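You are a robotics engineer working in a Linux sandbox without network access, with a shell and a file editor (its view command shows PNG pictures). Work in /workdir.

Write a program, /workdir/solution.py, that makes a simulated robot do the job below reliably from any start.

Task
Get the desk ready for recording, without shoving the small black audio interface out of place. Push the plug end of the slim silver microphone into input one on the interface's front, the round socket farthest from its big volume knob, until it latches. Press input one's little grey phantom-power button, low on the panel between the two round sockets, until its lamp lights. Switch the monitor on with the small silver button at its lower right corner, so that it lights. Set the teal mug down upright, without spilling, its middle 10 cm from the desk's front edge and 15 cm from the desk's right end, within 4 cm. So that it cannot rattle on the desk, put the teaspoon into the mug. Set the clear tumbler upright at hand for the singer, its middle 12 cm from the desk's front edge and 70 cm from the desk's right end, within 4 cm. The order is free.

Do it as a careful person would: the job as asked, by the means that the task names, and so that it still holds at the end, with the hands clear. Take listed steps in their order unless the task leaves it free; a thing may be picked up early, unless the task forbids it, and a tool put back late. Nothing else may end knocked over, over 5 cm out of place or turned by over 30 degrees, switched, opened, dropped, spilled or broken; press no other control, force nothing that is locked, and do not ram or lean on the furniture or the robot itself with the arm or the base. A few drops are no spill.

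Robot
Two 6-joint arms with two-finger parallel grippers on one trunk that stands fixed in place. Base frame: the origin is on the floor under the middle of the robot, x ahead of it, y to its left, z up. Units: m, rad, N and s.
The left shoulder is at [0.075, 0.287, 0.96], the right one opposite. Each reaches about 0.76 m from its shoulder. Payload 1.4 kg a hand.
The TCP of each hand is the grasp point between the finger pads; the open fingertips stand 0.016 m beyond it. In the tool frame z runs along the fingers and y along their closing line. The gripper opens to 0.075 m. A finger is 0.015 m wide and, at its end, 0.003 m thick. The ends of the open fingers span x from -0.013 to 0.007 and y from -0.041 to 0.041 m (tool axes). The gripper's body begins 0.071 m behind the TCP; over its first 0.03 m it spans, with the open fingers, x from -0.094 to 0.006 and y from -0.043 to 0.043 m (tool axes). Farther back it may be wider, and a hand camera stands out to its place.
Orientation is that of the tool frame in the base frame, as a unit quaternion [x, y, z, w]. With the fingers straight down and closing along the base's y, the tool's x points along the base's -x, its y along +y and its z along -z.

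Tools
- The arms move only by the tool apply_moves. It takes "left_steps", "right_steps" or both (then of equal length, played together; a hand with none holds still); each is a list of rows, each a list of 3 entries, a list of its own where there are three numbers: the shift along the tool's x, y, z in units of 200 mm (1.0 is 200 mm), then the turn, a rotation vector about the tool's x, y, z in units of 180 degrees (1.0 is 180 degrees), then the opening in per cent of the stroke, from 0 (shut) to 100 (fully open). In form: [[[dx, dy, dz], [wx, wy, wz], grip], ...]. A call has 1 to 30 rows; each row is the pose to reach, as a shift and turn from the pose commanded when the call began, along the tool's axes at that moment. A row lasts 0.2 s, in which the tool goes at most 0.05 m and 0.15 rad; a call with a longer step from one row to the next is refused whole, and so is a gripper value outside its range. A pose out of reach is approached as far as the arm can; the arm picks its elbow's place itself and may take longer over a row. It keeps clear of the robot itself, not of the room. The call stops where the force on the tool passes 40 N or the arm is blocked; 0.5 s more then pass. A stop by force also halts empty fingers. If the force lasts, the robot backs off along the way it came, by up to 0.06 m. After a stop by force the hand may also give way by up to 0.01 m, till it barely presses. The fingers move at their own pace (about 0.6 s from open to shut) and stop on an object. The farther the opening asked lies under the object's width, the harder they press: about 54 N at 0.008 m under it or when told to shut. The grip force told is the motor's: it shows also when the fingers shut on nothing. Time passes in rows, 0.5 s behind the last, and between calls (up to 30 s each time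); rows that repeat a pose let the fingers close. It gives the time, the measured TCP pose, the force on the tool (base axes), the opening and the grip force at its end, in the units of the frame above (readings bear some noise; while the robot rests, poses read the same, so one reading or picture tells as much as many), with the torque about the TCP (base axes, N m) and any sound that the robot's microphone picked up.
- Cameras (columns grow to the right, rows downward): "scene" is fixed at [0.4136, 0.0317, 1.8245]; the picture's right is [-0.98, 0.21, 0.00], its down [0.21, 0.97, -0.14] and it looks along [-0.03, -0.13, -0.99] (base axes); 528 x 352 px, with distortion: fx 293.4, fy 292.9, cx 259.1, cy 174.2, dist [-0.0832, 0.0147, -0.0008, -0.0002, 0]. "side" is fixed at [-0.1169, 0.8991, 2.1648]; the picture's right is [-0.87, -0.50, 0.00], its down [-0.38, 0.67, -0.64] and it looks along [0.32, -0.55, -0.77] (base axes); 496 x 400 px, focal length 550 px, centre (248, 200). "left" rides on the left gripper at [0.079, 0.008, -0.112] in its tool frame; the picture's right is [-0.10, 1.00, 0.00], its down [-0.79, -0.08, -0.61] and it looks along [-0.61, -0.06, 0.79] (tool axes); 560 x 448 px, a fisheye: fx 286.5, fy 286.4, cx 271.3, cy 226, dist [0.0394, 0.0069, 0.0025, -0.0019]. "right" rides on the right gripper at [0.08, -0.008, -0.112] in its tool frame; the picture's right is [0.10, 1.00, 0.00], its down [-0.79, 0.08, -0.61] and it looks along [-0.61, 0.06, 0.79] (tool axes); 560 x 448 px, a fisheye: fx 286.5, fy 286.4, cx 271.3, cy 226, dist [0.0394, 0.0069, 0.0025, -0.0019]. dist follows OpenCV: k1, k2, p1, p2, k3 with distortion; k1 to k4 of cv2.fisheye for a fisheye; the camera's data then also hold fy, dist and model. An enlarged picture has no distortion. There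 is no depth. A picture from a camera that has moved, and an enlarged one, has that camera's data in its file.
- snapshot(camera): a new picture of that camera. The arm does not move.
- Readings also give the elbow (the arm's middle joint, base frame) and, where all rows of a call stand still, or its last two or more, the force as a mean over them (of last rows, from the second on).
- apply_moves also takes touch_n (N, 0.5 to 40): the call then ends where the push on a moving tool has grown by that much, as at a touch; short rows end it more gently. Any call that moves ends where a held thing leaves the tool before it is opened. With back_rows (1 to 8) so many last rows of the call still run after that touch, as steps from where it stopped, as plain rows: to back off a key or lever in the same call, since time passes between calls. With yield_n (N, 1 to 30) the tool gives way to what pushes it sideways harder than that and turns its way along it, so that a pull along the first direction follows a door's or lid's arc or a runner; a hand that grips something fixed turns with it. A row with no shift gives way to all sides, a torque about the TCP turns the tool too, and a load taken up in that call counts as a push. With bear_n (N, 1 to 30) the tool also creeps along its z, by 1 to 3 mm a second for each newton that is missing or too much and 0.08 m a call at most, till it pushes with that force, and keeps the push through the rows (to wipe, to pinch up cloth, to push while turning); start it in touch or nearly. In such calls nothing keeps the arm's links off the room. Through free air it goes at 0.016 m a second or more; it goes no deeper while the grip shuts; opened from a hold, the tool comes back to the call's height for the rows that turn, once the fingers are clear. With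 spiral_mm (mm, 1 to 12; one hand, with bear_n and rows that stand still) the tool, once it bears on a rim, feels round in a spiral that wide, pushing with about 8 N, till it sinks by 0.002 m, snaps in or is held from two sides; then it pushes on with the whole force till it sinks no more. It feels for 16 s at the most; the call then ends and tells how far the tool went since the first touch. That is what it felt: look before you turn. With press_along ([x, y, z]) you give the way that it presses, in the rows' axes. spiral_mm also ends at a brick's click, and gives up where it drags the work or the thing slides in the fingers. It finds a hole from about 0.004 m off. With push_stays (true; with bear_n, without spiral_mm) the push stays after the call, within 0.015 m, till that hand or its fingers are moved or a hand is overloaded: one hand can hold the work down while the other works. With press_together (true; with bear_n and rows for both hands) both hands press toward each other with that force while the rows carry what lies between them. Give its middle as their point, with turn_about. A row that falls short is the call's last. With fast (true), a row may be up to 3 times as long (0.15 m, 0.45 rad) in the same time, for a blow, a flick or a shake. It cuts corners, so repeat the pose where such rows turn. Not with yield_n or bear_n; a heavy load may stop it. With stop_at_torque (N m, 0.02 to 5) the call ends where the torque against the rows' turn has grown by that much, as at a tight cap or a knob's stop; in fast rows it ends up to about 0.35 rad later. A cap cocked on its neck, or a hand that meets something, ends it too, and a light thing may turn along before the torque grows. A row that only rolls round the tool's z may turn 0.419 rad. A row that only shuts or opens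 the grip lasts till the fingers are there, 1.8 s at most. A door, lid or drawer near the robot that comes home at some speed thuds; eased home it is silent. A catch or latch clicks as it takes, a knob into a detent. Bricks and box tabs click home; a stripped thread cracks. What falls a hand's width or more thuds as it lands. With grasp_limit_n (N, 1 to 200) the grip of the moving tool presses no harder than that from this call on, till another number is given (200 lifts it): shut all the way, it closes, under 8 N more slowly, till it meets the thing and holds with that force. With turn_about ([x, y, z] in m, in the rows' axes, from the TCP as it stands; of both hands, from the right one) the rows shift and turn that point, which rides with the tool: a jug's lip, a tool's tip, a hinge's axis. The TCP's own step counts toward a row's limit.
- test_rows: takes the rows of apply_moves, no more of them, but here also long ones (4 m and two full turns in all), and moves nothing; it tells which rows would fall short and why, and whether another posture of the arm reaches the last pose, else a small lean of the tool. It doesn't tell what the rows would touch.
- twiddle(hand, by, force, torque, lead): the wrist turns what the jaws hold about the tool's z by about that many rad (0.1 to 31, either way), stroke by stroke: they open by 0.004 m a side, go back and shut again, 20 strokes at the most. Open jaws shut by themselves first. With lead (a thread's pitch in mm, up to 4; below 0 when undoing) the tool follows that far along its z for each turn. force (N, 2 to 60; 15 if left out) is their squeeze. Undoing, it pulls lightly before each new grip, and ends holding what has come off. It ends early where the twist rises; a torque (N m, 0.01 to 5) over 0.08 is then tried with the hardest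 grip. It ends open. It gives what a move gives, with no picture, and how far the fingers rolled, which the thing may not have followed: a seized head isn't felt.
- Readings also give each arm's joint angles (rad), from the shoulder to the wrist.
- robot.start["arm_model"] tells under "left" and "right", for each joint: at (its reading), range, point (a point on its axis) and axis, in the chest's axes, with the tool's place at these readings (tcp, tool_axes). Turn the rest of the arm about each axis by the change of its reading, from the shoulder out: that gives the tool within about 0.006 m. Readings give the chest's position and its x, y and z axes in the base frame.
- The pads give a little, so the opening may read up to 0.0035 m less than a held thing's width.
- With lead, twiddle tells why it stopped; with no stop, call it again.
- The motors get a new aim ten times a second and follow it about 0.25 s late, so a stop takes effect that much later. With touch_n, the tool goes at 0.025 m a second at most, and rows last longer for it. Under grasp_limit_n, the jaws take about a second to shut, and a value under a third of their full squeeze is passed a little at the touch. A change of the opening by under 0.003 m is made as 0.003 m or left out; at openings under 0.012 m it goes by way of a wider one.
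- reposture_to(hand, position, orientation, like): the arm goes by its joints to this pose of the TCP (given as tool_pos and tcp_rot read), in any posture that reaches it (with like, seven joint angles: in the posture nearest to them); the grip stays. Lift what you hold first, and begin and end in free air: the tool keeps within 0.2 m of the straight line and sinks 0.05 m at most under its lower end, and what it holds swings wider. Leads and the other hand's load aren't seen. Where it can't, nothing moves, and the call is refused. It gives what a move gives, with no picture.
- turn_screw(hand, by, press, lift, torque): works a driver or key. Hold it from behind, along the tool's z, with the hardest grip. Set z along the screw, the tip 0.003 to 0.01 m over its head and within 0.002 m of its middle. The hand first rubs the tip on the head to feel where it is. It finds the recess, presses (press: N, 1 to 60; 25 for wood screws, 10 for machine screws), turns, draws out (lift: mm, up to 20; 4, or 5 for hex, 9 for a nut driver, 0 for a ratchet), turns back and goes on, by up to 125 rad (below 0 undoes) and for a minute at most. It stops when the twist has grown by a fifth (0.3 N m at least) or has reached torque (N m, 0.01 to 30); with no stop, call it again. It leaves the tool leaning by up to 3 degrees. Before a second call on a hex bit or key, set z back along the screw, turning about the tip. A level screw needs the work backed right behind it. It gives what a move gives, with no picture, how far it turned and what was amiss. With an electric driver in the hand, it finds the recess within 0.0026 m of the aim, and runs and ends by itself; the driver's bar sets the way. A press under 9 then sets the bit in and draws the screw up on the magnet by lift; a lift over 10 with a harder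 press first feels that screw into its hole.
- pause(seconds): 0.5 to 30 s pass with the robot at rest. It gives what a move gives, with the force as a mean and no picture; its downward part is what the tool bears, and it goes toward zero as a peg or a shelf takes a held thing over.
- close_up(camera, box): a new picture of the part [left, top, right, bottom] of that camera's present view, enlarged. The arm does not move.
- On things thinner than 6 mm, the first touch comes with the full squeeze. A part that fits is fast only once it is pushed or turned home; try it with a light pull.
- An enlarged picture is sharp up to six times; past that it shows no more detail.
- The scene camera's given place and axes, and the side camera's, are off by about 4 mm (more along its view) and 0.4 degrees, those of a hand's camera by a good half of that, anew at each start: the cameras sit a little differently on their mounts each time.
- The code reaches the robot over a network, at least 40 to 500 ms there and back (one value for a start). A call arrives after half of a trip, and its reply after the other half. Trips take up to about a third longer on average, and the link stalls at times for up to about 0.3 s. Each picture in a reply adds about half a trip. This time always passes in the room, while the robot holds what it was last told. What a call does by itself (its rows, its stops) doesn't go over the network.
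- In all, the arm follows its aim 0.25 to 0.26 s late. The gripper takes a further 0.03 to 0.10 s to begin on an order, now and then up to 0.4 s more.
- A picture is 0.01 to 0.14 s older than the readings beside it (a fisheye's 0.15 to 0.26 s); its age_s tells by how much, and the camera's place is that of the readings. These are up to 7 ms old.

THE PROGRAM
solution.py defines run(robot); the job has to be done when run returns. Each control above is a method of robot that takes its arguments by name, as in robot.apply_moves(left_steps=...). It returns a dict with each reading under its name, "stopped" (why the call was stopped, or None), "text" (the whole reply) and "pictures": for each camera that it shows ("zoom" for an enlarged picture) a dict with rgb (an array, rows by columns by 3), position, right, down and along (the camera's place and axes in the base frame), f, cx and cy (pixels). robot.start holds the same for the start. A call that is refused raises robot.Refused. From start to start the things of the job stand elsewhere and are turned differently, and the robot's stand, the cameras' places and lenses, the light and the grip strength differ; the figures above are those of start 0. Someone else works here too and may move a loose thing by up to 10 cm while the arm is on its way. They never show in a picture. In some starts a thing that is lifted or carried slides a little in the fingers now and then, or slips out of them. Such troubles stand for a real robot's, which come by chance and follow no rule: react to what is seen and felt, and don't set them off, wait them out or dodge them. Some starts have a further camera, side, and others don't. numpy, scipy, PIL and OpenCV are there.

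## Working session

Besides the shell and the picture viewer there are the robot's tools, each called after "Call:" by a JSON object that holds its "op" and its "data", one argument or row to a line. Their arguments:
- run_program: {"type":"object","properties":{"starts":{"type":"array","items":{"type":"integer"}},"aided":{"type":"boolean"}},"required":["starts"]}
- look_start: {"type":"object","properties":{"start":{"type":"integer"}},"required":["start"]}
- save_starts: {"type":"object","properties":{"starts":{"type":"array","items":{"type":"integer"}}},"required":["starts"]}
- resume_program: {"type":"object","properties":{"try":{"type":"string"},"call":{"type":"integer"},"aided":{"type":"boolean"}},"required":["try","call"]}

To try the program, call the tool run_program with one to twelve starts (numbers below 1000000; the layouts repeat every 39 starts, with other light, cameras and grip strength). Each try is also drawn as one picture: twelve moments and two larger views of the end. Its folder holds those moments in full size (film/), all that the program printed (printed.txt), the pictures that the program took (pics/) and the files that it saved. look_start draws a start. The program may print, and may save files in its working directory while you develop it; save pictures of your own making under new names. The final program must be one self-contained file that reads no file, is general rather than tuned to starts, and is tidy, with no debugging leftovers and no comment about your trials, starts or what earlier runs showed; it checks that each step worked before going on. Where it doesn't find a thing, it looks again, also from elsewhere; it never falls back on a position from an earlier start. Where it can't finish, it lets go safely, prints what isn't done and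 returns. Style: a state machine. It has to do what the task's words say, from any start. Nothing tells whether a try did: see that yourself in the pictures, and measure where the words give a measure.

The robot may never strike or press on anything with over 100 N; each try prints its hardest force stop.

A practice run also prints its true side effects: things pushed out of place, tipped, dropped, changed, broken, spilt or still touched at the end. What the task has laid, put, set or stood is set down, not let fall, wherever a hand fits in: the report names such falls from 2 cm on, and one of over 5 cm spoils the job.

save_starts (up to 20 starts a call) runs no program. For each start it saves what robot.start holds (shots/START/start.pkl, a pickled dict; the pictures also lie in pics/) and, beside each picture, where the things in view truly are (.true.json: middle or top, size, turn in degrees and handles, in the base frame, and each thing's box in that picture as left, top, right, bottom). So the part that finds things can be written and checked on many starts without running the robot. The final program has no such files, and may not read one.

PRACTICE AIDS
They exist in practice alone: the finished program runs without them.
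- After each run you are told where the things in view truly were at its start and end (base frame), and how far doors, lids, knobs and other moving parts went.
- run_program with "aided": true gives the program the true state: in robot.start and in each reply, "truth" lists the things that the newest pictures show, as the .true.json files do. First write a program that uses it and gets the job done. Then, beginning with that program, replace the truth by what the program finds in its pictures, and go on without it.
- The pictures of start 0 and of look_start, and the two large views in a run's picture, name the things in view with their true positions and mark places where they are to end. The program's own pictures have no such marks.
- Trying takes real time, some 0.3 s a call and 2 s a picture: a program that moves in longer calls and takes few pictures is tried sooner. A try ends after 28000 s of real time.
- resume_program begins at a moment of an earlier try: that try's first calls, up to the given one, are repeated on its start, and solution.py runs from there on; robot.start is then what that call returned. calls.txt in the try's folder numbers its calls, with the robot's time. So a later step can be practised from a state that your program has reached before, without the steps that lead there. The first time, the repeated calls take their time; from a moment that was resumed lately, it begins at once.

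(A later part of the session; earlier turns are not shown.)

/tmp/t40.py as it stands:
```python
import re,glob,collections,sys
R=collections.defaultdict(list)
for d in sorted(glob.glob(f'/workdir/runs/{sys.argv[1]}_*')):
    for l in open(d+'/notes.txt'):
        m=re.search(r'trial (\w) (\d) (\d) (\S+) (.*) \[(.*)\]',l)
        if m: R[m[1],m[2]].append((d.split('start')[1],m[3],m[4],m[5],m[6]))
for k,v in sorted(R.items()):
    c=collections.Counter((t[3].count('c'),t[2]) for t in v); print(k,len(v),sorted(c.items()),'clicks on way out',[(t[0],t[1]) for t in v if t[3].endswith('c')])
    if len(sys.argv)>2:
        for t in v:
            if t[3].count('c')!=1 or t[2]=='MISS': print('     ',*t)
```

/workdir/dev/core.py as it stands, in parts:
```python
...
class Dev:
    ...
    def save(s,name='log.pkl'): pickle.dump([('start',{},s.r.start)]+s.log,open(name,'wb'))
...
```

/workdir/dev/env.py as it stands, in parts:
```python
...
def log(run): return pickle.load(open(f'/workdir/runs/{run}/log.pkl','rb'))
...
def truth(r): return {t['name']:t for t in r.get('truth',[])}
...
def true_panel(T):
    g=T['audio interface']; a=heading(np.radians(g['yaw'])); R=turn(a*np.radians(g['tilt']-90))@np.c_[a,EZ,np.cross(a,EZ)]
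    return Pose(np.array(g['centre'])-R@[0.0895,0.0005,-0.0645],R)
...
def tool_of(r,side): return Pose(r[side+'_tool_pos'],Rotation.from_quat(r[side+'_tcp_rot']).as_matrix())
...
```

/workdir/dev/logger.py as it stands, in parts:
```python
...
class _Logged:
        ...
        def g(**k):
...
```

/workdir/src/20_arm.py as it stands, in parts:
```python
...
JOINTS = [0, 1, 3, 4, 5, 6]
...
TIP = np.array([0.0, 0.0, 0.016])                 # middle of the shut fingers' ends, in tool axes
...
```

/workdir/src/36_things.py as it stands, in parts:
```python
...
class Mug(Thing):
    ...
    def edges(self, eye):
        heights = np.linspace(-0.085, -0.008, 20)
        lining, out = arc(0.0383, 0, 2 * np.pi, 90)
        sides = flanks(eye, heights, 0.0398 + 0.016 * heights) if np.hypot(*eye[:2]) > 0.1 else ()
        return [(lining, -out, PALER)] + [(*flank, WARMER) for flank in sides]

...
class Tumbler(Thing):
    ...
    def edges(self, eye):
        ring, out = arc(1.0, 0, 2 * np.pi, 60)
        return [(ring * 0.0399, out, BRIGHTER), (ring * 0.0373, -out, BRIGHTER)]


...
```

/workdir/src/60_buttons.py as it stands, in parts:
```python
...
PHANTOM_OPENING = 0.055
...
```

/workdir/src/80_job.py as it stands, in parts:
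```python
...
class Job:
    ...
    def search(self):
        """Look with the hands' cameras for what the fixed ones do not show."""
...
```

Call:
{"op": "run_program", "data": {
  "starts": [0,1,2,5,6,9,10,11,18,28,30,34],
  "aided": true
}}

```text
start 0: the program ran to its end; ended at 887 s after 468 calls; force stops 0; side effects: none; picture: runs/064_start0/film.png
truly, at the start (base frame, m): audio interface middle [0.555, -0.057, 0.761], turned -84.0 degrees; mug middle [0.394, -0.339, 0.775], turned 103.0 degrees; desk front top [0.385, 0.25, 0.728], turned -90.0 degrees; teaspoon middle [0.336, -0.147, 0.735], turned 14.0 degrees; tumbler middle [0.449, 0.307, 0.774], turned -91.0 degrees; condenser microphone middle [0.332, 0.2, 0.738], turned -90.0 degrees; input one gain knob middle [0.48, 0.003, 0.78], turned to 0.0 degrees (shut 0.0, open 270.0); input two gain knob middle [0.484, -0.04, 0.781], turned to 0.0 degrees (shut 0.0, open 270.0); monitor mix knob middle [0.487, -0.059, 0.78], turned to 135.0 degrees (shut 0.0, open 270.0); main volume knob middle [0.492, -0.129, 0.776], turned to 45.0 degrees (shut 0.0, open 270.0); memory card middle [0.546, 0.182, 0.729], turned -78.0 degrees; headphone volume knob middle [0.497, -0.158, 0.783], turned to 0.0 degrees (shut 0.0, open 270.0); headphone plug middle [0.502, -0.158, 0.755], turned -84.0 degrees
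truly, at the end (base frame, m): audio interface middle [0.56, -0.059, 0.752], turned -87.0 degrees; monitor power button middle [0.722, 0.135, 0.868], slid to -0.0 (shut 0.0, open 0.002); mug middle [0.394, -0.339, 0.775], turned 103.0 degrees; desk front top [0.385, 0.25, 0.728], turned -90.0 degrees; teaspoon middle [0.336, -0.147, 0.735], turned 14.0 degrees; tumbler middle [0.449, 0.307, 0.774], turned -91.0 degrees
truly, parts that move: input one gain knob turns from 0 (shut) to 270 (open) degrees: 0 at the start, 0 to 0 on the way, 0 at the end; input two gain knob turns from 0 (shut) to 270 (open) degrees: 0 at the start, 0 to 0 on the way, 0 at the end; monitor mix knob turns from 0 (shut) to 270 (open) degrees: 135 at the start, 135 to 135 on the way, 135 at the end; main volume knob turns from 0 (shut) to 270 (open) degrees: 45 at the start, 45 to 45 on the way, 45 at the end; headphone volume knob turns from 0 (shut) to 270 (open) degrees: 0 at the start, 0 to 0 on the way, 0 at the end; monitor power button slides from 0 (shut) to 2 (open) mm: -0 at the start, -0 to 1.5 on the way, -0 at the end; right speaker power switch turns from -11 (shut) to 11 (open) degrees: -11 at the start, -11 to -11 on the way, -11 at the end; enter key slides from 0 (shut) to 2 (open) mm: -0 at the start, -0 to -0 on the way, -0 at the end

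start 1: the program ran to its end; ended at 784 s after 433 calls; force stops 0; side effects: none; picture: runs/064_start1/film.png
truly, at the start (base frame, m): audio interface middle [0.559, -0.111, 0.761], turned -79.0 degrees; mug middle [0.496, -0.325, 0.775], turned 83.0 degrees; desk front top [0.385, 0.2, 0.728], turned -90.0 degrees; teaspoon middle [0.347, -0.085, 0.735], turned -48.0 degrees; tumbler middle [0.448, 0.308, 0.774], turned -109.0 degrees; condenser microphone middle [0.332, 0.15, 0.738], turned -90.0 degrees; monitor mix knob middle [0.491, -0.119, 0.779], turned to 135.0 degrees (shut 0.0, open 270.0); input two gain knob middle [0.487, -0.101, 0.78], turned to 0.0 degrees (shut 0.0, open 270.0); main volume knob middle [0.502, -0.189, 0.776], turned to 45.0 degrees (shut 0.0, open 270.0); headphone volume knob middle [0.51, -0.217, 0.783], turned to 0.0 degrees (shut 0.0, open 270.0); input one gain knob middle [0.478, -0.058, 0.779], turned to 0.0 degrees (shut 0.0, open 270.0); headphone plug middle [0.515, -0.217, 0.755], turned -79.0 degrees; memory card middle [0.546, 0.132, 0.729], turned -78.0 degrees; enter key middle [0.584, 0.19, 0.736], slid to -0.0 (shut 0.0, open 0.002); keypad point key middle [0.584, 0.208, 0.736], slid to -0.0 (shut 0.0, open 0.002); keypad zero key middle [0.583, 0.234, 0.736], slid to -0.0 (shut 0.0, open 0.002)
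truly, at the end (base frame, m): audio interface middle [0.564, -0.124, 0.76], turned -80.0 degrees; monitor power button middle [0.722, 0.085, 0.868], slid to -0.0 (shut 0.0, open 0.002); mug middle [0.496, -0.325, 0.775], turned 83.0 degrees; desk front top [0.385, 0.2, 0.728], turned -90.0 degrees; teaspoon middle [0.347, -0.085, 0.735], turned -48.0 degrees; tumbler middle [0.448, 0.308, 0.774], turned -109.0 degrees; wireless mouse middle [0.39, 0.62, 0.752], turned -90.0 degrees
truly, parts that move: monitor mix knob turns from 0 (shut) to 270 (open) degrees: 135 at the start, 135 to 135 on the way, 135 at the end; input two gain knob turns from 0 (shut) to 270 (open) degrees: 0 at the start, 0 to 0 on the way, 0 at the end; main volume knob turns from 0 (shut) to 270 (open) degrees: 45 at the start, 45 to 45 on the way, 45 at the end; headphone volume knob turns from 0 (shut) to 270 (open) degrees: 0 at the start, 0 to 0 on the way, 0 at the end; input one gain knob turns from 0 (shut) to 270 (open) degrees: 0 at the start, 0 to 0 on the way, 0 at the end; enter key slides from 0 (shut) to 2 (open) mm: -0 at the start, -0 to -0 on the way, -0 at the end; keypad point key slides from 0 (shut) to 2 (open) mm: -0 at the start, -0 to -0 on the way, -0 at the end; keypad zero key slides from 0 (shut) to 2 (open) mm: -0 at the start, -0 to -0 on the way, -0 at the end

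start 2: the program ran to its end; ended at 728 s after 439 calls; force stops 0; side effects: none; picture: runs/064_start2/film.png
truly, at the start (base frame, m): audio interface middle [0.605, -0.107, 0.761], turned -84.0 degrees; mug middle [0.557, -0.417, 0.775], turned -16.0 degrees; desk front top [0.435, 0.2, 0.728], turned -90.0 degrees; teaspoon middle [0.419, -0.235, 0.735], turned -77.0 degrees; tumbler middle [0.534, 0.169, 0.774], turned 1.0 degrees; condenser microphone middle [0.382, 0.15, 0.738], turned -90.0 degrees; monitor mix knob middle [0.537, -0.109, 0.78], turned to 135.0 degrees (shut 0.0, open 270.0); main volume knob middle [0.542, -0.179, 0.776], turned to 45.0 degrees (shut 0.0, open 270.0); input two gain knob middle [0.534, -0.09, 0.781], turned to 0.0 degrees (shut 0.0, open 270.0); headphone volume knob middle [0.547, -0.208, 0.783], turned to 0.0 degrees (shut 0.0, open 270.0); input one gain knob middle [0.53, -0.047, 0.78], turned to 0.0 degrees (shut 0.0, open 270.0); headphone plug middle [0.552, -0.208, 0.755], turned -84.0 degrees; memory card middle [0.596, 0.132, 0.729], turned -78.0 degrees
truly, at the end (base frame, m): audio interface middle [0.601, -0.113, 0.752], turned -89.0 degrees; monitor power button middle [0.771, 0.085, 0.868], slid to -0.0 (shut 0.0, open 0.002); mug middle [0.557, -0.417, 0.775], turned -16.0 degrees; desk front top [0.435, 0.2, 0.728], turned -90.0 degrees; teaspoon middle [0.419, -0.235, 0.735], turned -77.0 degrees; tumbler middle [0.534, 0.169, 0.774], turned 1.0 degrees; memory card middle [0.596, 0.132, 0.729], turned -78.0 degrees; usb stick middle [0.679, 0.128, 0.732], turned -105.0 degrees; keypad zero key middle [0.633, 0.234, 0.736], slid to -0.0 (shut 0.0, open 0.002); input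 one gain knob middle [0.529, -0.047, 0.759], turned to 0.0 degrees (shut 0.0, open 270.0); condenser microphone middle [0.382, 0.15, 0.738], turned -90.0 degrees; input two gain knob middle [0.53, -0.09, 0.76], turned to 0.0 degrees (shut 0.0, open 270.0); monitor mix knob middle [0.53, -0.109, 0.759], turned to 135.0 degrees (shut 0.0, open 270.0); right shift key middle [0.65, 0.336, 0.738], slid to -0.0 (shut 0.0, open 0.002); return key middle [0.669, 0.332, 0.739], slid to -0.0 (shut 0.0, open 0.002); computer keyboard middle [0.677, 0.377, 0.735], turned -89.0 degrees
truly, parts that move: monitor mix knob turns from 0 (shut) to 270 (open) degrees: 135 at the start, 135 to 135 on the way, 135 at the end; main volume knob turns from 0 (shut) to 270 (open) degrees: 45 at the start, 45 to 45 on the way, 45 at the end; input two gain knob turns from 0 (shut) to 270 (open) degrees: 0 at the start, 0 to 0 on the way, 0 at the end; headphone volume knob turns from 0 (shut) to 270 (open) degrees: 0 at the start, 0 to 0 on the way, 0 at the end; input one gain knob turns from 0 (shut) to 270 (open) degrees: 0 at the start, 0 to 0 on the way, 0 at the end; monitor power button slides from 0 (shut) to 2 (open) mm: -0 at the start, -0 to -0 on the way, -0 at the end; input one phantom power button slides from 0 (shut) to 2 (open) mm: -0 at the start, -0 to 1.5 on the way, -0 at the end; right speaker power switch turns from -11 (shut) to 11 (open) degrees: -11 at the start, -11 to -11 on the way, -11 at the end
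k,arm); f=monitor_fingering(desk,arm,bezel)
                                      ~~~~~~~~~~~~~~~~~^^^^^^^^^^^^^^^^
  File "solution.py", line 1842, in monitor_fingering
    raise Setback(f"something is in the way of {BEZEL.name}")
<run_path>.Setback: something is in the way of the monitor's button

start 5: the program ran to its end; ended at 587 s after 347 calls; force stops 0; side effects: none; picture: runs/064_start5/film.png
truly, at the start (base frame, m): audio interface middle [0.559, -0.061, 0.761], turned -79.0 degrees; mug middle [0.419, -0.274, 0.775], turned -62.0 degrees; desk front top [0.385, 0.25, 0.728], turned -90.0 degrees; teaspoon middle [0.413, -0.045, 0.735], turned -84.0 degrees; tumbler middle [0.533, 0.138, 0.775], turned 98.0 degrees; condenser microphone middle [0.332, 0.2, 0.738], turned -90.0 degrees; input two gain knob middle [0.487, -0.051, 0.78], turned to 0.0 degrees (shut 0.0, open 270.0); monitor mix knob middle [0.491, -0.069, 0.779], turned to 135.0 degrees (shut 0.0, open 270.0); input one gain knob middle [0.478, -0.008, 0.779], turned to 0.0 degrees (shut 0.0, open 270.0); main volume knob middle [0.503, -0.139, 0.776], turned to 45.0 degrees (shut 0.0, open 270.0); headphone volume knob middle [0.51, -0.167, 0.783], turned to 0.0 degrees (shut 0.0, open 270.0); headphone plug middle [0.515, -0.167, 0.755], turned -79.0 degrees; memory card middle [0.546, 0.182, 0.729], turned -78.0 degrees
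truly, at the end (base frame, m): audio interface middle [0.56, -0.078, 0.752], turned -78.0 degrees; monitor power button middle [0.721, 0.135, 0.868], slid to -0.0 (shut 0.0, open 0.002); mug middle [0.419, -0.274, 0.775], turned -62.0 degrees; desk front top [0.385, 0.25, 0.728], turned -90.0 degrees; teaspoon middle [0.413, -0.045, 0.735], turned -84.0 degrees; tumbler middle [0.533, 0.138, 0.775], turned 98.0 degrees; memory card middle [0.546, 0.182, 0.729], turned -78.0 degrees; enter key middle [0.584, 0.24, 0.736], slid to -0.0 (shut 0.0, open 0.002); keypad point key middle [0.584, 0.258, 0.736], slid to -0.0 (shut 0.0, open 0.002); keypad equals key middle [0.603, 0.241, 0.738], slid to -0.0 (shut 0.0, open 0.002); condenser microphone middle [0.332, 0.2, 0.738], turned -90.0 degrees; keypad three key middle [0.603, 0.258, 0.738], slid to -0.0 (shut 0.0, open 0.002); keypad zero key middle [0.583, 0.284, 0.736], slid to -0.0 (shut 0.0, open 0.002); keypad plus key middle [0.622, 0.241, 0.739], slid to -0.0 (shut 0.0, open 0.002); usb stick middle [0.629, 0.178, 0.732], turned -105.0 degrees; keypad two key middle [0.602, 0.276, 0.738], slid to -0.0 (shut 0.0, open 0.002)
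truly, parts that move: input two gain knob turns from 0 (shut) to 270 (open) degrees: 0 at the start, 0 to 0 on the way, 0 at the end; monitor mix knob turns from 0 (shut) to 270 (open) degrees: 135 at the start, 135 to 135 on the way, 135 at the end; input one gain knob turns from 0 (shut) to 270 (open) degrees: 0 at the start, 0 to 0 on the way, 0 at the end; main volume knob turns from 0 (shut) to 270 (open) degrees: 45 at the start, 45 to 45 on the way, 45 at the end; headphone volume knob turns from 0 (shut) to 270 (open) degrees: 0 at the start, 0 to 0 on the way, 0 at the end; right speaker power switch turns from -11 (shut) to 11 (open) degrees: -11 at the start, -11 to -11 on the way, -11 at the end; enter key slides from 0 (shut) to 2 (open) mm: -0 at the start, -0 to -0 on the way, -0 at the end; keypad equals key slides from 0 (shut) to 2 (open) mm: -0 at the start, -0 to -0 on the way, -0 at the end
k,arm); f=monitor_fingering(desk,arm,bezel)
                                      ~~~~~~~~~~~~~~~~~^^^^^^^^^^^^^^^^
  File "solution.py", line 1842, in monitor_fingering
    raise Setback(f"something is in the way of {BEZEL.name}")
<run_path>.Setback: something is in the way of the monitor's button

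start 6: the program ran to its end; ended at 820 s after 449 calls; force stops 0; side effects: none; picture: runs/064_start6/film.png
truly, at the start (base frame, m): audio interface middle [0.605, -0.057, 0.761], turned -84.0 degrees; mug middle [0.487, -0.361, 0.775], turned -130.0 degrees; desk front top [0.435, 0.25, 0.728], turned -90.0 degrees; teaspoon middle [0.358, -0.213, 0.735], turned 5.0 degrees; tumbler middle [0.481, 0.279, 0.774], turned -109.0 degrees; condenser microphone middle [0.382, 0.2, 0.738], turned -90.0 degrees; input one gain knob middle [0.53, 0.003, 0.78], turned to 0.0 degrees (shut 0.0, open 270.0); monitor mix knob middle [0.537, -0.058, 0.78], turned to 135.0 degrees (shut 0.0, open 270.0); input two gain knob middle [0.534, -0.04, 0.781], turned to 0.0 degrees (shut 0.0, open 270.0); main volume knob middle [0.542, -0.129, 0.776], turned to 45.0 degrees (shut 0.0, open 270.0); headphone volume knob middle [0.547, -0.158, 0.783], turned to 0.0 degrees (shut 0.0, open 270.0); headphone plug middle [0.552, -0.158, 0.755], turned -84.0 degrees
truly, at the end (base frame, m): audio interface middle [0.611, -0.072, 0.76], turned -84.0 degrees; monitor power button middle [0.772, 0.135, 0.868], slid to -0.0 (shut 0.0, open 0.002); mug middle [0.487, -0.361, 0.775], turned -130.0 degrees; desk front top [0.435, 0.25, 0.728], turned -90.0 degrees; teaspoon middle [0.358, -0.213, 0.735], turned 5.0 degrees; tumbler middle [0.481, 0.279, 0.774], turned -109.0 degrees
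truly, parts that move: input one gain knob turns from 0 (shut) to 270 (open) degrees: 0 at the start, 0 to 0 on the way, 0 at the end; monitor mix knob turns from 0 (shut) to 270 (open) degrees: 135 at the start, 135 to 135 on the way, 135 at the end; input two gain knob turns from 0 (shut) to 270 (open) degrees: 0 at the start, 0 to 0 on the way, 0 at the end; main volume knob turns from 0 (shut) to 270 (open) degrees: 45 at the start, 45 to 45 on the way, 45 at the end; headphone volume knob turns from 0 (shut) to 270 (open) degrees: 0 at the start, 0 to 0 on the way, 0 at the end; monitor power button slides from 0 (shut) to 2 (open) mm: -0 at the start, -0 to 1.5 on the way, -0 at the end; input one phantom power button slides from 0 (shut) to 2 (open) mm: -0 at the start, -0 to 1.5 on the way, -0 at the end; right speaker power switch turns from -11 (shut) to 11 (open) degrees: -11 at the start, -11 to -11 on the way, -11 at the end

start 9: the program ran to its end; ended at 1102 s after 565 calls; force stops 0; side effects: none; picture: runs/064_start9/film.png
truly, at the start (base frame, m): audio interface middle [0.505, -0.057, 0.761], turned -84.0 degrees; mug middle [0.456, -0.236, 0.775], turned -31.0 degrees; desk front top [0.335, 0.25, 0.728], turned -90.0 degrees; teaspoon middle [0.271, -0.189, 0.735], turned -33.0 degrees; tumbler middle [0.386, 0.33, 0.774], turned -63.0 degrees; headphone volume knob middle [0.447, -0.158, 0.783], turned to 0.0 degrees (shut 0.0, open 270.0); main volume knob middle [0.442, -0.129, 0.776], turned to 45.0 degrees (shut 0.0, open 270.0); monitor mix knob middle [0.437, -0.059, 0.78], turned to 135.0 degrees (shut 0.0, open 270.0); input two gain knob middle [0.434, -0.04, 0.781], turned to 0.0 degrees (shut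 0.0, open 270.0); headphone plug middle [0.452, -0.158, 0.755], turned -84.0 degrees; condenser microphone middle [0.282, 0.2, 0.738], turned -90.0 degrees; input one gain knob middle [0.43, 0.003, 0.78], turned to 0.0 degrees (shut 0.0, open 270.0); memory card middle [0.496, 0.182, 0.729], turned -78.0 degrees; right speaker power switch middle [0.67, -0.133, 1.109], turned to -11.0 degrees (shut -11.0, open 11.0); enter key middle [0.534, 0.24, 0.736], slid to -0.0 (shut 0.0, open 0.002); keypad point key middle [0.534, 0.258, 0.736], slid to -0.0 (shut 0.0, open 0.002)
truly, at the end (base frame, m): audio interface middle [0.504, -0.052, 0.751], turned -88.0 degrees; monitor power button middle [0.672, 0.135, 0.868], slid to -0.0 (shut 0.0, open 0.002); mug middle [0.456, -0.238, 0.775], turned -28.0 degrees; desk front top [0.335, 0.25, 0.728], turned -90.0 degrees; teaspoon middle [0.271, -0.189, 0.735], turned -33.0 degrees; tumbler middle [0.386, 0.33, 0.774], turned -63.0 degrees; wireless mouse middle [0.34, 0.67, 0.752], turned -90.0 degrees; mouse pad middle [0.34, 0.67, 0.729], turned -90.0 degrees; right mouse button middle [0.369, 0.654, 0.762], slid to -0.0 (shut 0.0, open 0.001); scroll wheel middle [0.37, 0.67, 0.76], turned to 0.0 degrees (shut 0.0, open 360.0); left mouse button middle [0.369, 0.686, 0.762], slid to -0.0 (shut 0.0, open 0.001)
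truly, parts that move: headphone volume knob turns from 0 (shut) to 270 (open) degrees: 0 at the start, 0 to 0 on the way, 0 at the end; main volume knob turns from 0 (shut) to 270 (open) degrees: 45 at the start, 45 to 45 on the way, 45 at the end; monitor mix knob turns from 0 (shut) to 270 (open) degrees: 135 at the start, 135 to 135 on the way, 135 at the end; input two gain knob turns from 0 (shut) to 270 (open) degrees: 0 at the start, 0 to 0 on the way, 0 at the end; input one gain knob turns from 0 (shut) to 270 (open) degrees: 0 at the start, 0 to 0 on the way, 0 at the end; right speaker power switch turns from -11 (shut) to 11 (open) degrees: -11 at the start, -11 to -11 on the way, -11 at the end; enter key slides from 0 (shut) to 2 (open) mm: -0 at the start, -0 to -0 on the way, -0 at the end; keypad point key slides from 0 (shut) to 2 (open) mm: -0 at the start, -0 to -0 on the way, -0 at the end

start 10: the program ran to its end; ended at 591 s after 353 calls; force stops 0; side effects: none; picture: runs/064_start10/film.png
truly, at the start (base frame, m): audio interface middle [0.505, -0.007, 0.761], turned -84.0 degrees; mug middle [0.33, -0.277, 0.775], turned -146.0 degrees; desk front top [0.335, 0.3, 0.728], turned -90.0 degrees; teaspoon middle [0.315, 0.003, 0.735], turned 36.0 degrees; tumbler middle [0.423, 0.198, 0.774], turned 171.0 degrees; condenser microphone middle [0.282, 0.25, 0.738], turned -90.0 degrees; input one gain knob middle [0.43, 0.053, 0.78], turned to 0.0 degrees (shut 0.0, open 270.0); input two gain knob middle [0.434, 0.01, 0.781], turned to 0.0 degrees (shut 0.0, open 270.0); monitor mix knob middle [0.437, -0.009, 0.78], turned to 135.0 degrees (shut 0.0, open 270.0); memory card middle [0.496, 0.232, 0.729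], turned -78.0 degrees; main volume knob middle [0.442, -0.079, 0.776], turned to 45.0 degrees (shut 0.0, open 270.0); headphone volume knob middle [0.447, -0.108, 0.783], turned to 0.0 degrees (shut 0.0, open 270.0); enter key middle [0.534, 0.29, 0.736], slid to -0.0 (shut 0.0, open 0.002); keypad point key middle [0.534, 0.308, 0.736], slid to -0.0 (shut 0.0, open 0.002); headphone plug middle [0.452, -0.108, 0.755], turned -84.0 degrees; keypad equals key middle [0.553, 0.291, 0.738], slid to -0.0 (shut 0.0, open 0.002)
truly, at the end (base frame, m): audio interface middle [0.504, -0.026, 0.752], turned -88.0 degrees; monitor power button middle [0.671, 0.185, 0.868], slid to -0.0 (shut 0.0, open 0.002); mug middle [0.33, -0.277, 0.775], turned -146.0 degrees; desk front top [0.335, 0.3, 0.728], turned -90.0 degrees; teaspoon middle [0.315, 0.003, 0.735], turned 36.0 degrees; tumbler middle [0.423, 0.198, 0.774], turned 171.0 degrees; memory card middle [0.496, 0.232, 0.729], turned -78.0 degrees; enter key middle [0.534, 0.29, 0.736], slid to -0.0 (shut 0.0, open 0.002); keypad equals key middle [0.553, 0.291, 0.738], slid to -0.0 (shut 0.0, open 0.002); condenser microphone middle [0.282, 0.25, 0.738], turned -90.0 degrees; keypad zero key middle [0.533, 0.334, 0.736], slid to -0.0 (shut 0.0, open 0.002); keypad plus key middle [0.572, 0.291, 0.739], slid to -0.0 (shut 0.0, open 0.002); usb stick middle [0.579, 0.228, 0.732], turned -105.0 degrees; keypad minus key middle [0.59, 0.292, 0.741], slid to -0.0 (shut 0.0, open 0.002); keypad nine key middle [0.59, 0.309, 0.741], slid to -0.0 (shut 0.0, open 0.002); clear key middle [0.609, 0.292, 0.742], slid to -0.0 (shut 0.0, open 0.002)
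truly, parts that move: input one gain knob turns from 0 (shut) to 270 (open) degrees: 0 at the start, 0 to 0 on the way, 0 at the end; input two gain knob turns from 0 (shut) to 270 (open) degrees: 0 at the start, 0 to 0 on the way, 0 at the end; monitor mix knob turns from 0 (shut) to 270 (open) degrees: 135 at the start, 135 to 135 on the way, 135 at the end; main volume knob turns from 0 (shut) to 270 (open) degrees: 45 at the start, 45 to 45 on the way, 45 at the end; headphone volume knob turns from 0 (shut) to 270 (open) degrees: 0 at the start, 0 to 0 on the way, 0 at the end; enter key slides from 0 (shut) to 2 (open) mm: -0 at the start, -0 to -0 on the way, -0 at the end; keypad point key slides from 0 (shut) to 2 (open) mm: -0 at the start, -0 to -0 on the way, -0 at the end; keypad equals key slides from 0 (shut) to 2 (open) mm: -0 at the start, -0 to -0 on the way, -0 at the end
k,arm); f=monitor_fingering(desk,arm,bezel)
                                      ~~~~~~~~~~~~~~~~~^^^^^^^^^^^^^^^^
  File "solution.py", line 1842, in monitor_fingering
    raise Setback(f"something is in the way of {BEZEL.name}")
<run_path>.Setback: something is in the way of the monitor's button

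start 11: the program ran to its end; ended at 887 s after 488 calls; force stops 0; side effects: none; picture: runs/064_start11/film.png
truly, at the start (base frame, m): audio interface middle [0.655, -0.057, 0.761], turned -84.0 degrees; mug middle [0.424, -0.318, 0.775], turned 165.0 degrees; desk front top [0.485, 0.25, 0.728], turned -90.0 degrees; teaspoon middle [0.413, -0.222, 0.735], turned 11.0 degrees; tumbler middle [0.526, 0.374, 0.774], turned 73.0 degrees; condenser microphone middle [0.432, 0.2, 0.738], turned -90.0 degrees; headphone volume knob middle [0.597, -0.158, 0.783], turned to 0.0 degrees (shut 0.0, open 270.0); main volume knob middle [0.592, -0.129, 0.776], turned to 45.0 degrees (shut 0.0, open 270.0); monitor mix knob middle [0.587, -0.059, 0.78], turned to 135.0 degrees (shut 0.0, open 270.0); input two gain knob middle [0.584, -0.04, 0.781], turned to 0.0 degrees (shut 0.0, open 270.0); headphone plug middle [0.602, -0.158, 0.755], turned -84.0 degrees; input one gain knob middle [0.58, 0.003, 0.78], turned to 0.0 degrees (shut 0.0, open 270.0)
truly, at the end (base frame, m): audio interface middle [0.673, -0.042, 0.751], turned -98.0 degrees; monitor power button middle [0.822, 0.135, 0.868], slid to -0.0 (shut 0.0, open 0.002); mug middle [0.424, -0.318, 0.775], turned 165.0 degrees; desk front top [0.485, 0.25, 0.728], turned -90.0 degrees; teaspoon middle [0.413, -0.222, 0.735], turned 11.0 degrees; tumbler middle [0.526, 0.374, 0.774], turned 73.0 degrees
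truly, parts that move: headphone volume knob turns from 0 (shut) to 270 (open) degrees: 0 at the start, 0 to 0 on the way, 0 at the end; main volume knob turns from 0 (shut) to 270 (open) degrees: 45 at the start, 45 to 45 on the way, 45 at the end; monitor mix knob turns from 0 (shut) to 270 (open) degrees: 135 at the start, 135 to 135 on the way, 135 at the end; input two gain knob turns from 0 (shut) to 270 (open) degrees: 0 at the start, 0 to 0 on the way, 0 at the end; input one gain knob turns from 0 (shut) to 270 (open) degrees: 0 at the start, 0 to 0.2 on the way, 0.2 at the end; right speaker power switch turns from -11 (shut) to 11 (open) degrees: -11 at the start, -11 to -11 on the way, -11 at the end; enter key slides from 0 (shut) to 2 (open) mm: -0 at the start, -0 to -0 on the way, -0 at the end; keypad equals key slides from 0 (shut) to 2 (open) mm: -0 at the start, -0 to -0 on the way, -0 at the end

start 18: the program ran to its end; ended at 628 s after 382 calls; force stops 1, the hardest at 40 N; side effects: none; picture: runs/064_start18/film.png
truly, at the start (base frame, m): audio interface middle [0.605, -0.007, 0.761], turned -84.0 degrees; mug middle [0.433, -0.293, 0.775], turned -92.0 degrees; desk front top [0.435, 0.3, 0.728], turned -90.0 degrees; teaspoon middle [0.377, -0.151, 0.735], turned 154.0 degrees; tumbler middle [0.524, 0.33, 0.774], turned -156.0 degrees; condenser microphone middle [0.382, 0.25, 0.738], turned -90.0 degrees; input one gain knob middle [0.53, 0.053, 0.78], turned to 0.0 degrees (shut 0.0, open 270.0); input two gain knob middle [0.534, 0.01, 0.781], turned to 0.0 degrees (shut 0.0, open 270.0); monitor mix knob middle [0.537, -0.009, 0.78], turned to 135.0 degrees (shut 0.0, open 270.0); memory card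 middle [0.596, 0.232, 0.729], turned -78.0 degrees; main volume knob middle [0.542, -0.079, 0.776], turned to 45.0 degrees (shut 0.0, open 270.0); headphone volume knob middle [0.547, -0.108, 0.783], turned to 0.0 degrees (shut 0.0, open 270.0)
truly, at the end (base frame, m): audio interface middle [0.601, -0.001, 0.752], turned -92.0 degrees; monitor power button middle [0.77, 0.185, 0.868], slid to -0.0 (shut 0.0, open 0.002); mug middle [0.433, -0.293, 0.775], turned -92.0 degrees; desk front top [0.435, 0.3, 0.728], turned -90.0 degrees; teaspoon middle [0.377, -0.151, 0.735], turned 154.0 degrees; tumbler middle [0.524, 0.33, 0.774], turned -156.0 degrees; usb stick middle [0.679, 0.228, 0.732], turned -105.0 degrees; clear key middle [0.709, 0.292, 0.742], slid to -0.0 (shut 0.0, open 0.002); keypad minus key middle [0.69, 0.292, 0.741], slid to -0.0 (shut 0.0, open 0.002); keypad plus key middle [0.672, 0.291, 0.739], slid to -0.0 (shut 0.0, open 0.002); keypad nine key middle [0.69, 0.309, 0.741], slid to -0.0 (shut 0.0, open 0.002); keypad six key middle [0.671, 0.309, 0.739], slid to -0.0 (shut 0.0, open 0.002); keypad equals key middle [0.653, 0.291, 0.738], slid to -0.0 (shut 0.0, open 0.002); keypad three key middle [0.653, 0.308, 0.738], slid to -0.0 (shut 0.0, open 0.002); keypad five key middle [0.671, 0.326, 0.739], slid to -0.0 (shut 0.0, open 0.002); enter key middle [0.634, 0.29, 0.736], slid to -0.0 (shut 0.0, open 0.002)
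truly, parts that move: input one gain knob turns from 0 (shut) to 270 (open) degrees: 0 at the start, 0 to 0 on the way, 0 at the end; input two gain knob turns from 0 (shut) to 270 (open) degrees: 0 at the start, 0 to 0 on the way, 0 at the end; monitor mix knob turns from 0 (shut) to 270 (open) degrees: 135 at the start, 135 to 135 on the way, 135 at the end; main volume knob turns from 0 (shut) to 270 (open) degrees: 45 at the start, 45 to 45 on the way, 45 at the end; headphone volume knob turns from 0 (shut) to 270 (open) degrees: 0 at the start, 0 to 0 on the way, 0 at the end; monitor power button slides from 0 (shut) to 2 (open) mm: -0 at the start, -0 to -0 on the way, -0 at the end; right speaker power switch turns from -11 (shut) to 11 (open) degrees: -11 at the start, -11 to -11 on the way, -11 at the end; enter key slides from 0 (shut) to 2 (open) mm: -0 at the start, -0 to -0 on the way, -0 at the end
  raise Setback(f"the {self.side} arm stopped early: {reply['stopped'] or 'out of reach'}")
<run_path>.Setback: the left arm stopped early: stopped in row 5 (left hand): the force on the tool passed its limit at 40 N (the readings are from after the stop); the commanded pose is now the measured one

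start 28: the program ran to its end; ended at 882 s after 512 calls; force stops 0; side effects: none; picture: runs/064_start28/film.png
truly, at the start (base frame, m): audio interface middle [0.609, -0.061, 0.761], turned -79.0 degrees; mug middle [0.511, -0.31, 0.775], turned -53.0 degrees; desk front top [0.435, 0.25, 0.728], turned -90.0 degrees; teaspoon middle [0.351, -0.207, 0.735], turned -66.0 degrees; tumbler middle [0.545, 0.291, 0.774], turned 93.0 degrees; condenser microphone middle [0.382, 0.2, 0.738], turned -90.0 degrees; input one gain knob middle [0.528, -0.008, 0.779], turned to 0.0 degrees (shut 0.0, open 270.0); monitor mix knob middle [0.541, -0.069, 0.779], turned to 135.0 degrees (shut 0.0, open 270.0); main volume knob middle [0.553, -0.139, 0.776], turned to 45.0 degrees (shut 0.0, open 270.0); headphone volume knob middle [0.56, -0.167, 0.783], turned to 0.0 degrees (shut 0.0, open 270.0); headphone plug middle [0.565, -0.167, 0.755], turned -79.0 degrees; memory card middle [0.596, 0.182, 0.729], turned -78.0 degrees; enter key middle [0.634, 0.24, 0.736], slid to -0.0 (shut 0.0, open 0.002)
truly, at the end (base frame, m): audio interface middle [0.615, -0.077, 0.76], turned -81.0 degrees; monitor power button middle [0.772, 0.135, 0.868], slid to -0.0 (shut 0.0, open 0.002); mug middle [0.511, -0.31, 0.775], turned -53.0 degrees; desk front top [0.435, 0.25, 0.728], turned -90.0 degrees; teaspoon middle [0.351, -0.207, 0.735], turned -66.0 degrees; tumbler middle [0.545, 0.291, 0.774], turned 93.0 degrees
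truly, parts that move: input one gain knob turns from 0 (shut) to 270 (open) degrees: 0 at the start, 0 to 0 on the way, 0 at the end; monitor mix knob turns from 0 (shut) to 270 (open) degrees: 135 at the start, 135 to 135 on the way, 135 at the end; main volume knob turns from 0 (shut) to 270 (open) degrees: 45 at the start, 45 to 45 on the way, 45 at the end; headphone volume knob turns from 0 (shut) to 270 (open) degrees: 0 at the start, 0 to 0 on the way, 0 at the end; enter key slides from 0 (shut) to 2 (open) mm: -0 at the start, -0 to -0 on the way, -0 at the end; monitor power button slides from 0 (shut) to 2 (open) mm: -0 at the start, -0 to 1.5 on the way, -0 at the end; right speaker power switch turns from -11 (shut) to 11 (open) degrees: -11 at the start, -11 to -11 on the way, -11 at the end; keypad equals key slides from 0 (shut) to 2 (open) mm: -0 at the start, -0 to -0 on the way, -0 at the end

start 30: the program ran to its end; ended at 818 s after 445 calls; force stops 0; side effects: phones plug was pushed out of place; picture: runs/064_start30/film.png
truly, at the start (base frame, m): audio interface middle [0.555, -0.007, 0.761], turned -84.0 degrees; mug middle [0.449, -0.194, 0.775], turned -37.0 degrees; desk front top [0.385, 0.3, 0.728], turned -90.0 degrees; teaspoon middle [0.348, -0.033, 0.735], turned -120.0 degrees; tumbler middle [0.429, 0.323, 0.774], turned 171.0 degrees; condenser microphone middle [0.332, 0.25, 0.738], turned -90.0 degrees; input one gain knob middle [0.48, 0.053, 0.78], turned to 0.0 degrees (shut 0.0, open 270.0); input two gain knob middle [0.484, 0.01, 0.781], turned to 0.0 degrees (shut 0.0, open 270.0); monitor mix knob middle [0.487, -0.009, 0.78], turned to 135.0 degrees (shut 0.0, open 270.0); memory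 card middle [0.546, 0.232, 0.729], turned -78.0 degrees; main volume knob middle [0.492, -0.079, 0.776], turned to 45.0 degrees (shut 0.0, open 270.0); headphone volume knob middle [0.497, -0.108, 0.783], turned to 0.0 degrees (shut 0.0, open 270.0); enter key middle [0.584, 0.29, 0.736], slid to -0.0 (shut 0.0, open 0.002); keypad point key middle [0.584, 0.308, 0.736], slid to -0.0 (shut 0.0, open 0.002); headphone plug middle [0.502, -0.108, 0.755], turned -84.0 degrees; keypad equals key middle [0.603, 0.291, 0.738], slid to -0.0 (shut 0.0, open 0.002)
truly, at the end (base frame, m): audio interface middle [0.55, -0.006, 0.751], turned -86.0 degrees; monitor power button middle [0.722, 0.185, 0.868], slid to -0.0 (shut 0.0, open 0.002); mug middle [0.449, -0.194, 0.775], turned -36.0 degrees; desk front top [0.385, 0.3, 0.728], turned -90.0 degrees; teaspoon middle [0.348, -0.033, 0.735], turned -120.0 degrees; tumbler middle [0.429, 0.323, 0.774], turned 171.0 degrees
truly, parts that move: input one gain knob turns from 0 (shut) to 270 (open) degrees: 0 at the start, 0 to 0 on the way, 0 at the end; input two gain knob turns from 0 (shut) to 270 (open) degrees: 0 at the start, 0 to 0 on the way, 0 at the end; monitor mix knob turns from 0 (shut) to 270 (open) degrees: 135 at the start, 135 to 135 on the way, 135 at the end; main volume knob turns from 0 (shut) to 270 (open) degrees: 45 at the start, 45 to 45 on the way, 45 at the end; headphone volume knob turns from 0 (shut) to 270 (open) degrees: 0 at the start, 0 to 0 on the way, 0 at the end; enter key slides from 0 (shut) to 2 (open) mm: -0 at the start, -0 to -0 on the way, -0 at the end; keypad point key slides from 0 (shut) to 2 (open) mm: -0 at the start, -0 to -0 on the way, -0 at the end; keypad equals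 key slides from 0 (shut) to 2 (open) mm: -0 at the start, -0 to -0 on the way, -0 at the end

start 34: the program ran to its end; ended at 765 s after 451 calls; force stops 0; side effects: none; picture: runs/064_start34/film.png
truly, at the start (base frame, m): audio interface middle [0.609, -0.111, 0.761], turned -79.0 degrees; mug middle [0.504, -0.374, 0.775], turned 147.0 degrees; desk front top [0.435, 0.2, 0.728], turned -90.0 degrees; teaspoon middle [0.38, -0.225, 0.735], turned -31.0 degrees; tumbler middle [0.528, 0.205, 0.774], turned 95.0 degrees; condenser microphone middle [0.382, 0.15, 0.738], turned -90.0 degrees; input two gain knob middle [0.537, -0.101, 0.78], turned to 0.0 degrees (shut 0.0, open 270.0); monitor mix knob middle [0.541, -0.119, 0.779], turned to 135.0 degrees (shut 0.0, open 270.0); input one gain knob middle [0.528, -0.058, 0.779], turned to 0.0 degrees (shut 0.0, open 270.0); main volume knob middle [0.552, -0.189, 0.776], turned to 45.0 degrees (shut 0.0, open 270.0); headphone volume knob middle [0.56, -0.217, 0.783], turned to 0.0 degrees (shut 0.0, open 270.0); headphone plug middle [0.565, -0.217, 0.755], turned -79.0 degrees; memory card middle [0.596, 0.132, 0.729], turned -78.0 degrees
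truly, at the end (base frame, m): audio interface middle [0.608, -0.123, 0.752], turned -85.0 degrees; monitor power button middle [0.772, 0.085, 0.868], slid to -0.0 (shut 0.0, open 0.002); mug middle [0.504, -0.374, 0.775], turned 147.0 degrees; desk front top [0.435, 0.2, 0.728], turned -90.0 degrees; teaspoon middle [0.38, -0.225, 0.735], turned -31.0 degrees; tumbler middle [0.528, 0.205, 0.774], turned 95.0 degrees
truly, parts that move: input two gain knob turns from 0 (shut) to 270 (open) degrees: 0 at the start, 0 to 0 on the way, 0 at the end; monitor mix knob turns from 0 (shut) to 270 (open) degrees: 135 at the start, 135 to 135 on the way, 135 at the end; input one gain knob turns from 0 (shut) to 270 (open) degrees: 0 at the start, 0 to 0 on the way, 0 at the end; main volume knob turns from 0 (shut) to 270 (open) degrees: 45 at the start, 45 to 45 on the way, 45 at the end; headphone volume knob turns from 0 (shut) to 270 (open) degrees: 0 at the start, 0 to 0 on the way, 0 at the end; monitor power button slides from 0 (shut) to 2 (open) mm: -0 at the start, -0 to 1.5 on the way, -0 at the end; right speaker power switch turns from -11 (shut) to 11 (open) degrees: -11 at the start, -11 to -11 on the way, -11 at the end; enter key slides from 0 (shut) to 2 (open) mm: -0 at the start, -0 to -0 on the way, -0 at the end
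```

```bash
cd /workdir; python3 /tmp/t40.py 064 | cut -c1-230; python3 - <<'E'
import re,glob
for d in sorted(glob.glob('/workdir/runs/064_*')):
    L=open(d+'/notes.txt').read().splitlines()
    t0=[int(re.search(r' t(\d+)',l)[1]) for l in L if 'HOLD' in l][0]
    h=[l.split('hold')[1] for l in L if ' hold ' in l][0]
    Z=[(int(re.search(r' t(\d+)',l)[1])-t0,float(l.split()[-1])) for l in L if re.search(r' z 0',l)]
    c=[t for t,z in Z if z<0.756]
    print(d[-7:],h,'n',len(Z),'z0',Z[0][1],'COL' if c else 'ok',c[0] if c else Z[-1][0],[l for l in L if 'SETBACK' in l][:1])
E
```

```text
('M', '0') 24 [((0, 'MISS'), 3), ((0, 'ok'), 5), ((1, 'MISS'), 1), ((1, 'ok'), 13), ((2, 'MISS'), 1), ((2, 'ok'), 1)] clicks on way out []
('M', '1') 24 [((0, 'MISS'), 2), ((0, 'ok'), 3), ((1, 'ok'), 18), ((2, 'MISS'), 1)] clicks on way out []
('M', '2') 24 [((0, 'ok'), 1), ((1, 'MISS'), 2), ((1, 'ok'), 15), ((2, 'MISS'), 2), ((2, 'ok'), 1), ((3, 'MISS'), 2), ((3, 'ok'), 1)] clicks on way out []
('M', '3') 24 [((0, 'MISS'), 2), ((1, 'MISS'), 1), ((1, 'ok'), 20), ((2, 'MISS'), 1)] clicks on way out []
('M', '4') 24 [((0, 'ok'), 4), ((1, 'MISS'), 3), ((1, 'ok'), 16), ((2, 'MISS'), 1)] clicks on way out []
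('P', '0') 84 [((0, '-'), 2), ((1, '-'), 75), ((2, '-'), 7)] clicks on way out []
('P', '1') 84 [((0, '-'), 1), ((1, '-'), 74), ((2, '-'), 9)] clicks on way out []
('P', '2') 84 [((0, '-'), 2), ((1, '-'), 66), ((2, '-'), 11), ((3, '-'), 1), ((4, '-'), 4)] clicks on way out []
('P', '3') 84 [((1, '-'), 65), ((2, '-'), 17), ((4, '-'), 2)] clicks on way out []
('P', '4') 84 [((1, '-'), 76), ((2, '-'), 8)] clicks on way out []
_start0  [3.4 4.4 2. ] <box [0.55, -0.054, 0.762] y-84.0 t90> n 35 z0 0.762 COL 524 []
_start1  [-4.5 7.5 4.7] <box [0.554, -0.109, 0.762] y-79.0 t90> n 35 z0 0.762 ok 506 []
start10  [2.7 5.2 3.9] <box [0.5, -0.004, 0.762] y-84.0 t90> n 35 z0 0.762 COL 440 []
start11  [-10.8  8.5 14.7] <box [0.65, -0.054, 0.762] y-84.0 t90> n 35 z0 0.762 COL 129 []
start18  [5.3 6.1 3.3] <box [0.6, -0.004, 0.762] y-84.0 t90> n 35 z0 0.762 COL 77 []
_start2  [9.8 5.9 6.9] <box [0.602, -0.105, 0.761] y-84.0 t87> n 35 z0 0.762 COL 200 []
start28  [-3.6 7.1 0.7] <box [0.604, -0.059, 0.762] y-79.0 t90> n 35 z0 0.762 ok 582 []
start30  [-3.9 6.2 12.2] <box [0.55, -0.004, 0.762] y-84.0 t90> n 35 z0 0.762 COL 127 []
start34  [1.2 6.9 6.5] <box [0.604, -0.109, 0.762] y-79.0 t90> n 35 z0 0.762 COL 373 []
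_start5  [-0.1 6.8 4.2] <box [0.554, -0.059, 0.762] y-79.0 t90> n 35 z0 0.762 COL 408 []
_start6  [2.2 7.1 7.9] <box [0.6, -0.054, 0.762] y-84.0 t90> n 35 z0 0.762 ok 538 []
_start9  [-6.9 -4.5 2.7] <box [0.5, -0.054, 0.762] y-84.0 t90> n 35 z0 0.762 COL 108 []
```

```bash
cd /workdir; python3 - <<'E'
import re,glob,collections,numpy as np
rows=[]
for d in sorted(glob.glob('/workdir/runs/064_*')):
    z=0.762; seq=''
    L=open(d+'/notes.txt').read().splitlines()
    for i,l in enumerate(L):
        m=re.search(r'trial (\w) (\d) (\d) (\S+) (.*) \[(.*)\]',l)
        if m and m[1]=='P':
            z=float(L[i+1].split()[-1]); n=m[5].count('c'); at=[float(v) for v in m[6].split()]; g=[float(v.strip('c')) for v in m[5].split()]
            rows.append((int(d.split('start')[1]),int(m[2]),n,z,*at,g[0],g[1])); seq+=(str(n) if n!=1 else '.') if z>0.756 else ('o?bcdefg'[n] if n!=1 else '_')
    print(d[-7:],seq)
R=np.array(rows); G=R[np.isin(R[:,1],(0,1,4))]
def by(name,v,edges):
    print(name,[f"{a}..{b}: {int((G[(v>=a)&(v<b),2]>1).sum())}/{int(((v>=a)&(v<b)).sum())}" for a,b in zip(edges,edges[1:])])
by('z',G[:,3],[0.74,0.756,0.77]); by('a',G[:,4],[-5,-1,-0.4,0,0.4,1,5]); by('b',G[:,5],[-5,-1,-0.4,0,0.4,1,5]); by('g0',G[:,6],[-5,0,0.5,1,1.5,2,5]); by('g1',G[:,7],[-9,-3,-2.5,-2,-1.5,-1,5]); by('d',G[:,6]-G[:,7],[0,1.5,2,2.5,3,3.5,4,9])
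E
```

```text
_start0 ........22.2...2....2.2....2.b_____
_start1 2....2....2.................2......
start10 ..23.2..22...0.2.2..2.......o_b____
start11 ...2.2.bb_b_dd__bd___ob____d____db_
start18 2..b_______________b_______________
_start2 .....0....o________________________
start28 2.2..2.2.2......................2..
start30 ......_________b___________________
start34 ................2.......__d________
_start5 ..22.......2....22.2......_____b___
_start6 ................2........2.22......
_start9 ..b__________________________b_____
z ['0.74..0.756: 6/107', '0.756..0.77: 18/145']
a ['-5..-1: 20/143', '-1..-0.4: 2/52', '-0.4..0: 1/22', '0..0.4: 0/14', '0.4..1: 0/15', '1..5: 0/5']
b ['-5..-1: 2/11', '-1..-0.4: 5/22', '-0.4..0: 2/23', '0..0.4: 3/28', '0.4..1: 4/56', '1..5: 8/111']
g0 ['-5..0: 0/9', '0..0.5: 0/34', '0.5..1: 8/91', '1..1.5: 11/78', '1.5..2: 4/33', '2..5: 1/7']
g1 ['-9..-3: 4/14', '-3..-2.5: 4/69', '-2.5..-2: 5/101', '-2..-1.5: 10/63', '-1.5..-1: 1/5', '-1..5: 0/0']
d ['0..1.5: 0/0', '1.5..2: 0/4', '2..2.5: 0/7', '2.5..3: 7/70', '3..3.5: 8/86', '3.5..4: 3/51', '4..9: 6/34']
```

```bash
cd /workdir; cat > /tmp/t60.py <<'E'
exec(open('dev/env.py').read())
import re
tip=np.array([0.0015, PHANTOM_OPENING / 2 - 0.0003, TIP[2]])
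out=[]
for d in sorted(glob.glob('/workdir/runs/064_*')):
    run=d.split('/')[-1]; L=log(run); N=open(d+'/notes.txt').read().splitlines(); T={}
    for i,l in enumerate(N):
        m=re.match(r'#(\d+) t\d+ trial P (\d) (\d) (\S+) (.*) \[(.*)\]',l)
        if not m or m[2] not in '014': continue
        k=int(m[1]); z=float(N[i+1].split()[-1]); n=m[5].count('c'); at=[float(v) for v in m[6].split()]; g=[float(v.strip('c')) for v in m[5].split()]
        r2,r1,r0=L[k-1][2],L[k-2][2],L[k-3][2]
        j=k-3
        while 'left_tool_pos' not in L[j][2]: j-=1
        r0=L[j][2]
        jj=k
        while 'audio interface' not in truth(L[jj][2]): jj-=1
        P=true_panel(truth(L[jj][2])); R=P.R
        p2,p1,p0=(tool_of(r,'left')(tip) for r in (r2,r1,r0))
        dq=(np.array(r2['left_joint angles'])-np.array(r1['left_joint angles']))[JOINTS]
        out.append([int(run.split('start')[1]),int(m[2]),n,z,*at,g[0],g[1],*((p2-p1)@R*1e3),*((p1-p0)@R*1e3),*(np.array(r2['left_wrist_force'])@R)])
np.save('/tmp/t60.npy',np.array(out))
E
python3 /tmp/t60.py; python3 - <<'E'
import numpy as np
np.set_printoptions(precision=2,suppress=True,linewidth=200)
G=np.load('/tmp/t60.npy'); names='start style n z a b g0 g1 da db dn pa pb pn fa fb fn'.split(); y=G[:,2]>1
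for s in np.unique(G[:,0]):
    H=G[G[:,0]==s]; print(int(s),int((H[:,2]>1).sum()),H[:,4:].mean(0))
C=G.copy()
for s in np.unique(G[:,0]): C[G[:,0]==s]-=G[G[:,0]==s].mean(0)
for i in range(3,len(names)):
    t=lambda X:(X[y,i].mean()-X[~y,i].mean())/X[:,i].std()*np.sqrt(y.sum())
    print(names[i],'mean dbl %.2f single %.2f  t %.1f within %.1f'%(G[y,i].mean(),G[~y,i].mean(),t(G),t(C)))
E
```

```text
0 5 [ -0.87   1.04   0.89  -2.25  -1.25  -0.24  -3.12   0.38   0.98 -12.36  -1.08   2.36   4.59]
1 1 [ -1.14   0.77   1.15  -2.42  -1.26  -0.22  -3.62   0.52   1.07 -11.9   -1.95   2.39   4.9 ]
2 0 [ -1.09   1.35   0.89  -2.42  -1.45   0.07  -3.3   -0.03   1.25 -12.19  -2.24   2.83   6.1 ]
5 2 [ -0.5    0.92   0.76  -2.65  -0.77  -0.21  -3.44   0.76  -0.21 -12.35  -1.57   1.91   4.8 ]
6 2 [ -1.     0.82   0.99  -1.99  -1.15  -0.19  -2.98   0.47   0.94 -12.16  -1.6    2.88   5.81]
9 1 [ -1.23   1.54   0.46  -2.8   -1.3    0.23  -3.27   0.19   1.92 -12.62  -1.6    2.02   4.89]
10 6 [ -1.19   1.13   1.11  -1.78  -1.45   0.24  -2.9    0.4    1.48 -11.84  -0.78   0.11   4.67]
11 3 [ -1.83   0.7    1.03  -2.6   -1.35   0.75  -3.67  -0.19  -0.32 -12.12  -0.65   1.83   4.94]
18 1 [ -1.83   0.99   0.83  -2.57  -1.69   0.34  -3.36  -0.42   1.22 -12.18  -0.78   1.44   4.36]
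28 3 [ -0.87   0.22   0.97  -2.22  -1.01  -0.14  -3.18   0.24   0.21 -12.18  -1.3    2.21   4.84]
30 0 [ -1.16   0.37   1.11  -2.11  -1.15   0.09  -3.23   0.18   0.23 -11.89  -0.76   1.62   4.61]
34 0 [ -1.54   1.     0.66  -2.72  -1.46  -0.16  -3.39  -0.23   0.94 -12.54  -2.42   2.8    5.54]
z mean dbl 0.76 single 0.76  t 2.0 within 0.4
a mean dbl -2.00 single -1.10  t -4.1 within -4.8
b mean dbl 0.57 single 0.94  t -1.5 within -1.6
g0 mean dbl 1.11 single 0.88  t 2.1 within 1.7
g1 mean dbl -2.61 single -2.36  t -2.1 within -4.0
da mean dbl -1.96 single -1.20  t -5.3 within -5.8
db mean dbl 0.07 single 0.04  t 0.2 within 0.0
dn mean dbl -3.71 single -3.24  t -3.2 within -4.2
pa mean dbl 0.10 single 0.20  t -0.5 within -1.2
pb mean dbl 0.22 single 0.87  t -2.3 within -2.6
pn mean dbl -11.64 single -12.25  t 3.2 within 3.1
fa mean dbl -0.93 single -1.44  t 2.6 within 1.2
fb mean dbl 1.12 single 2.13  t -3.9 within -2.9
fn mean dbl 4.50 single 5.06  t -2.7 within -2.0
```

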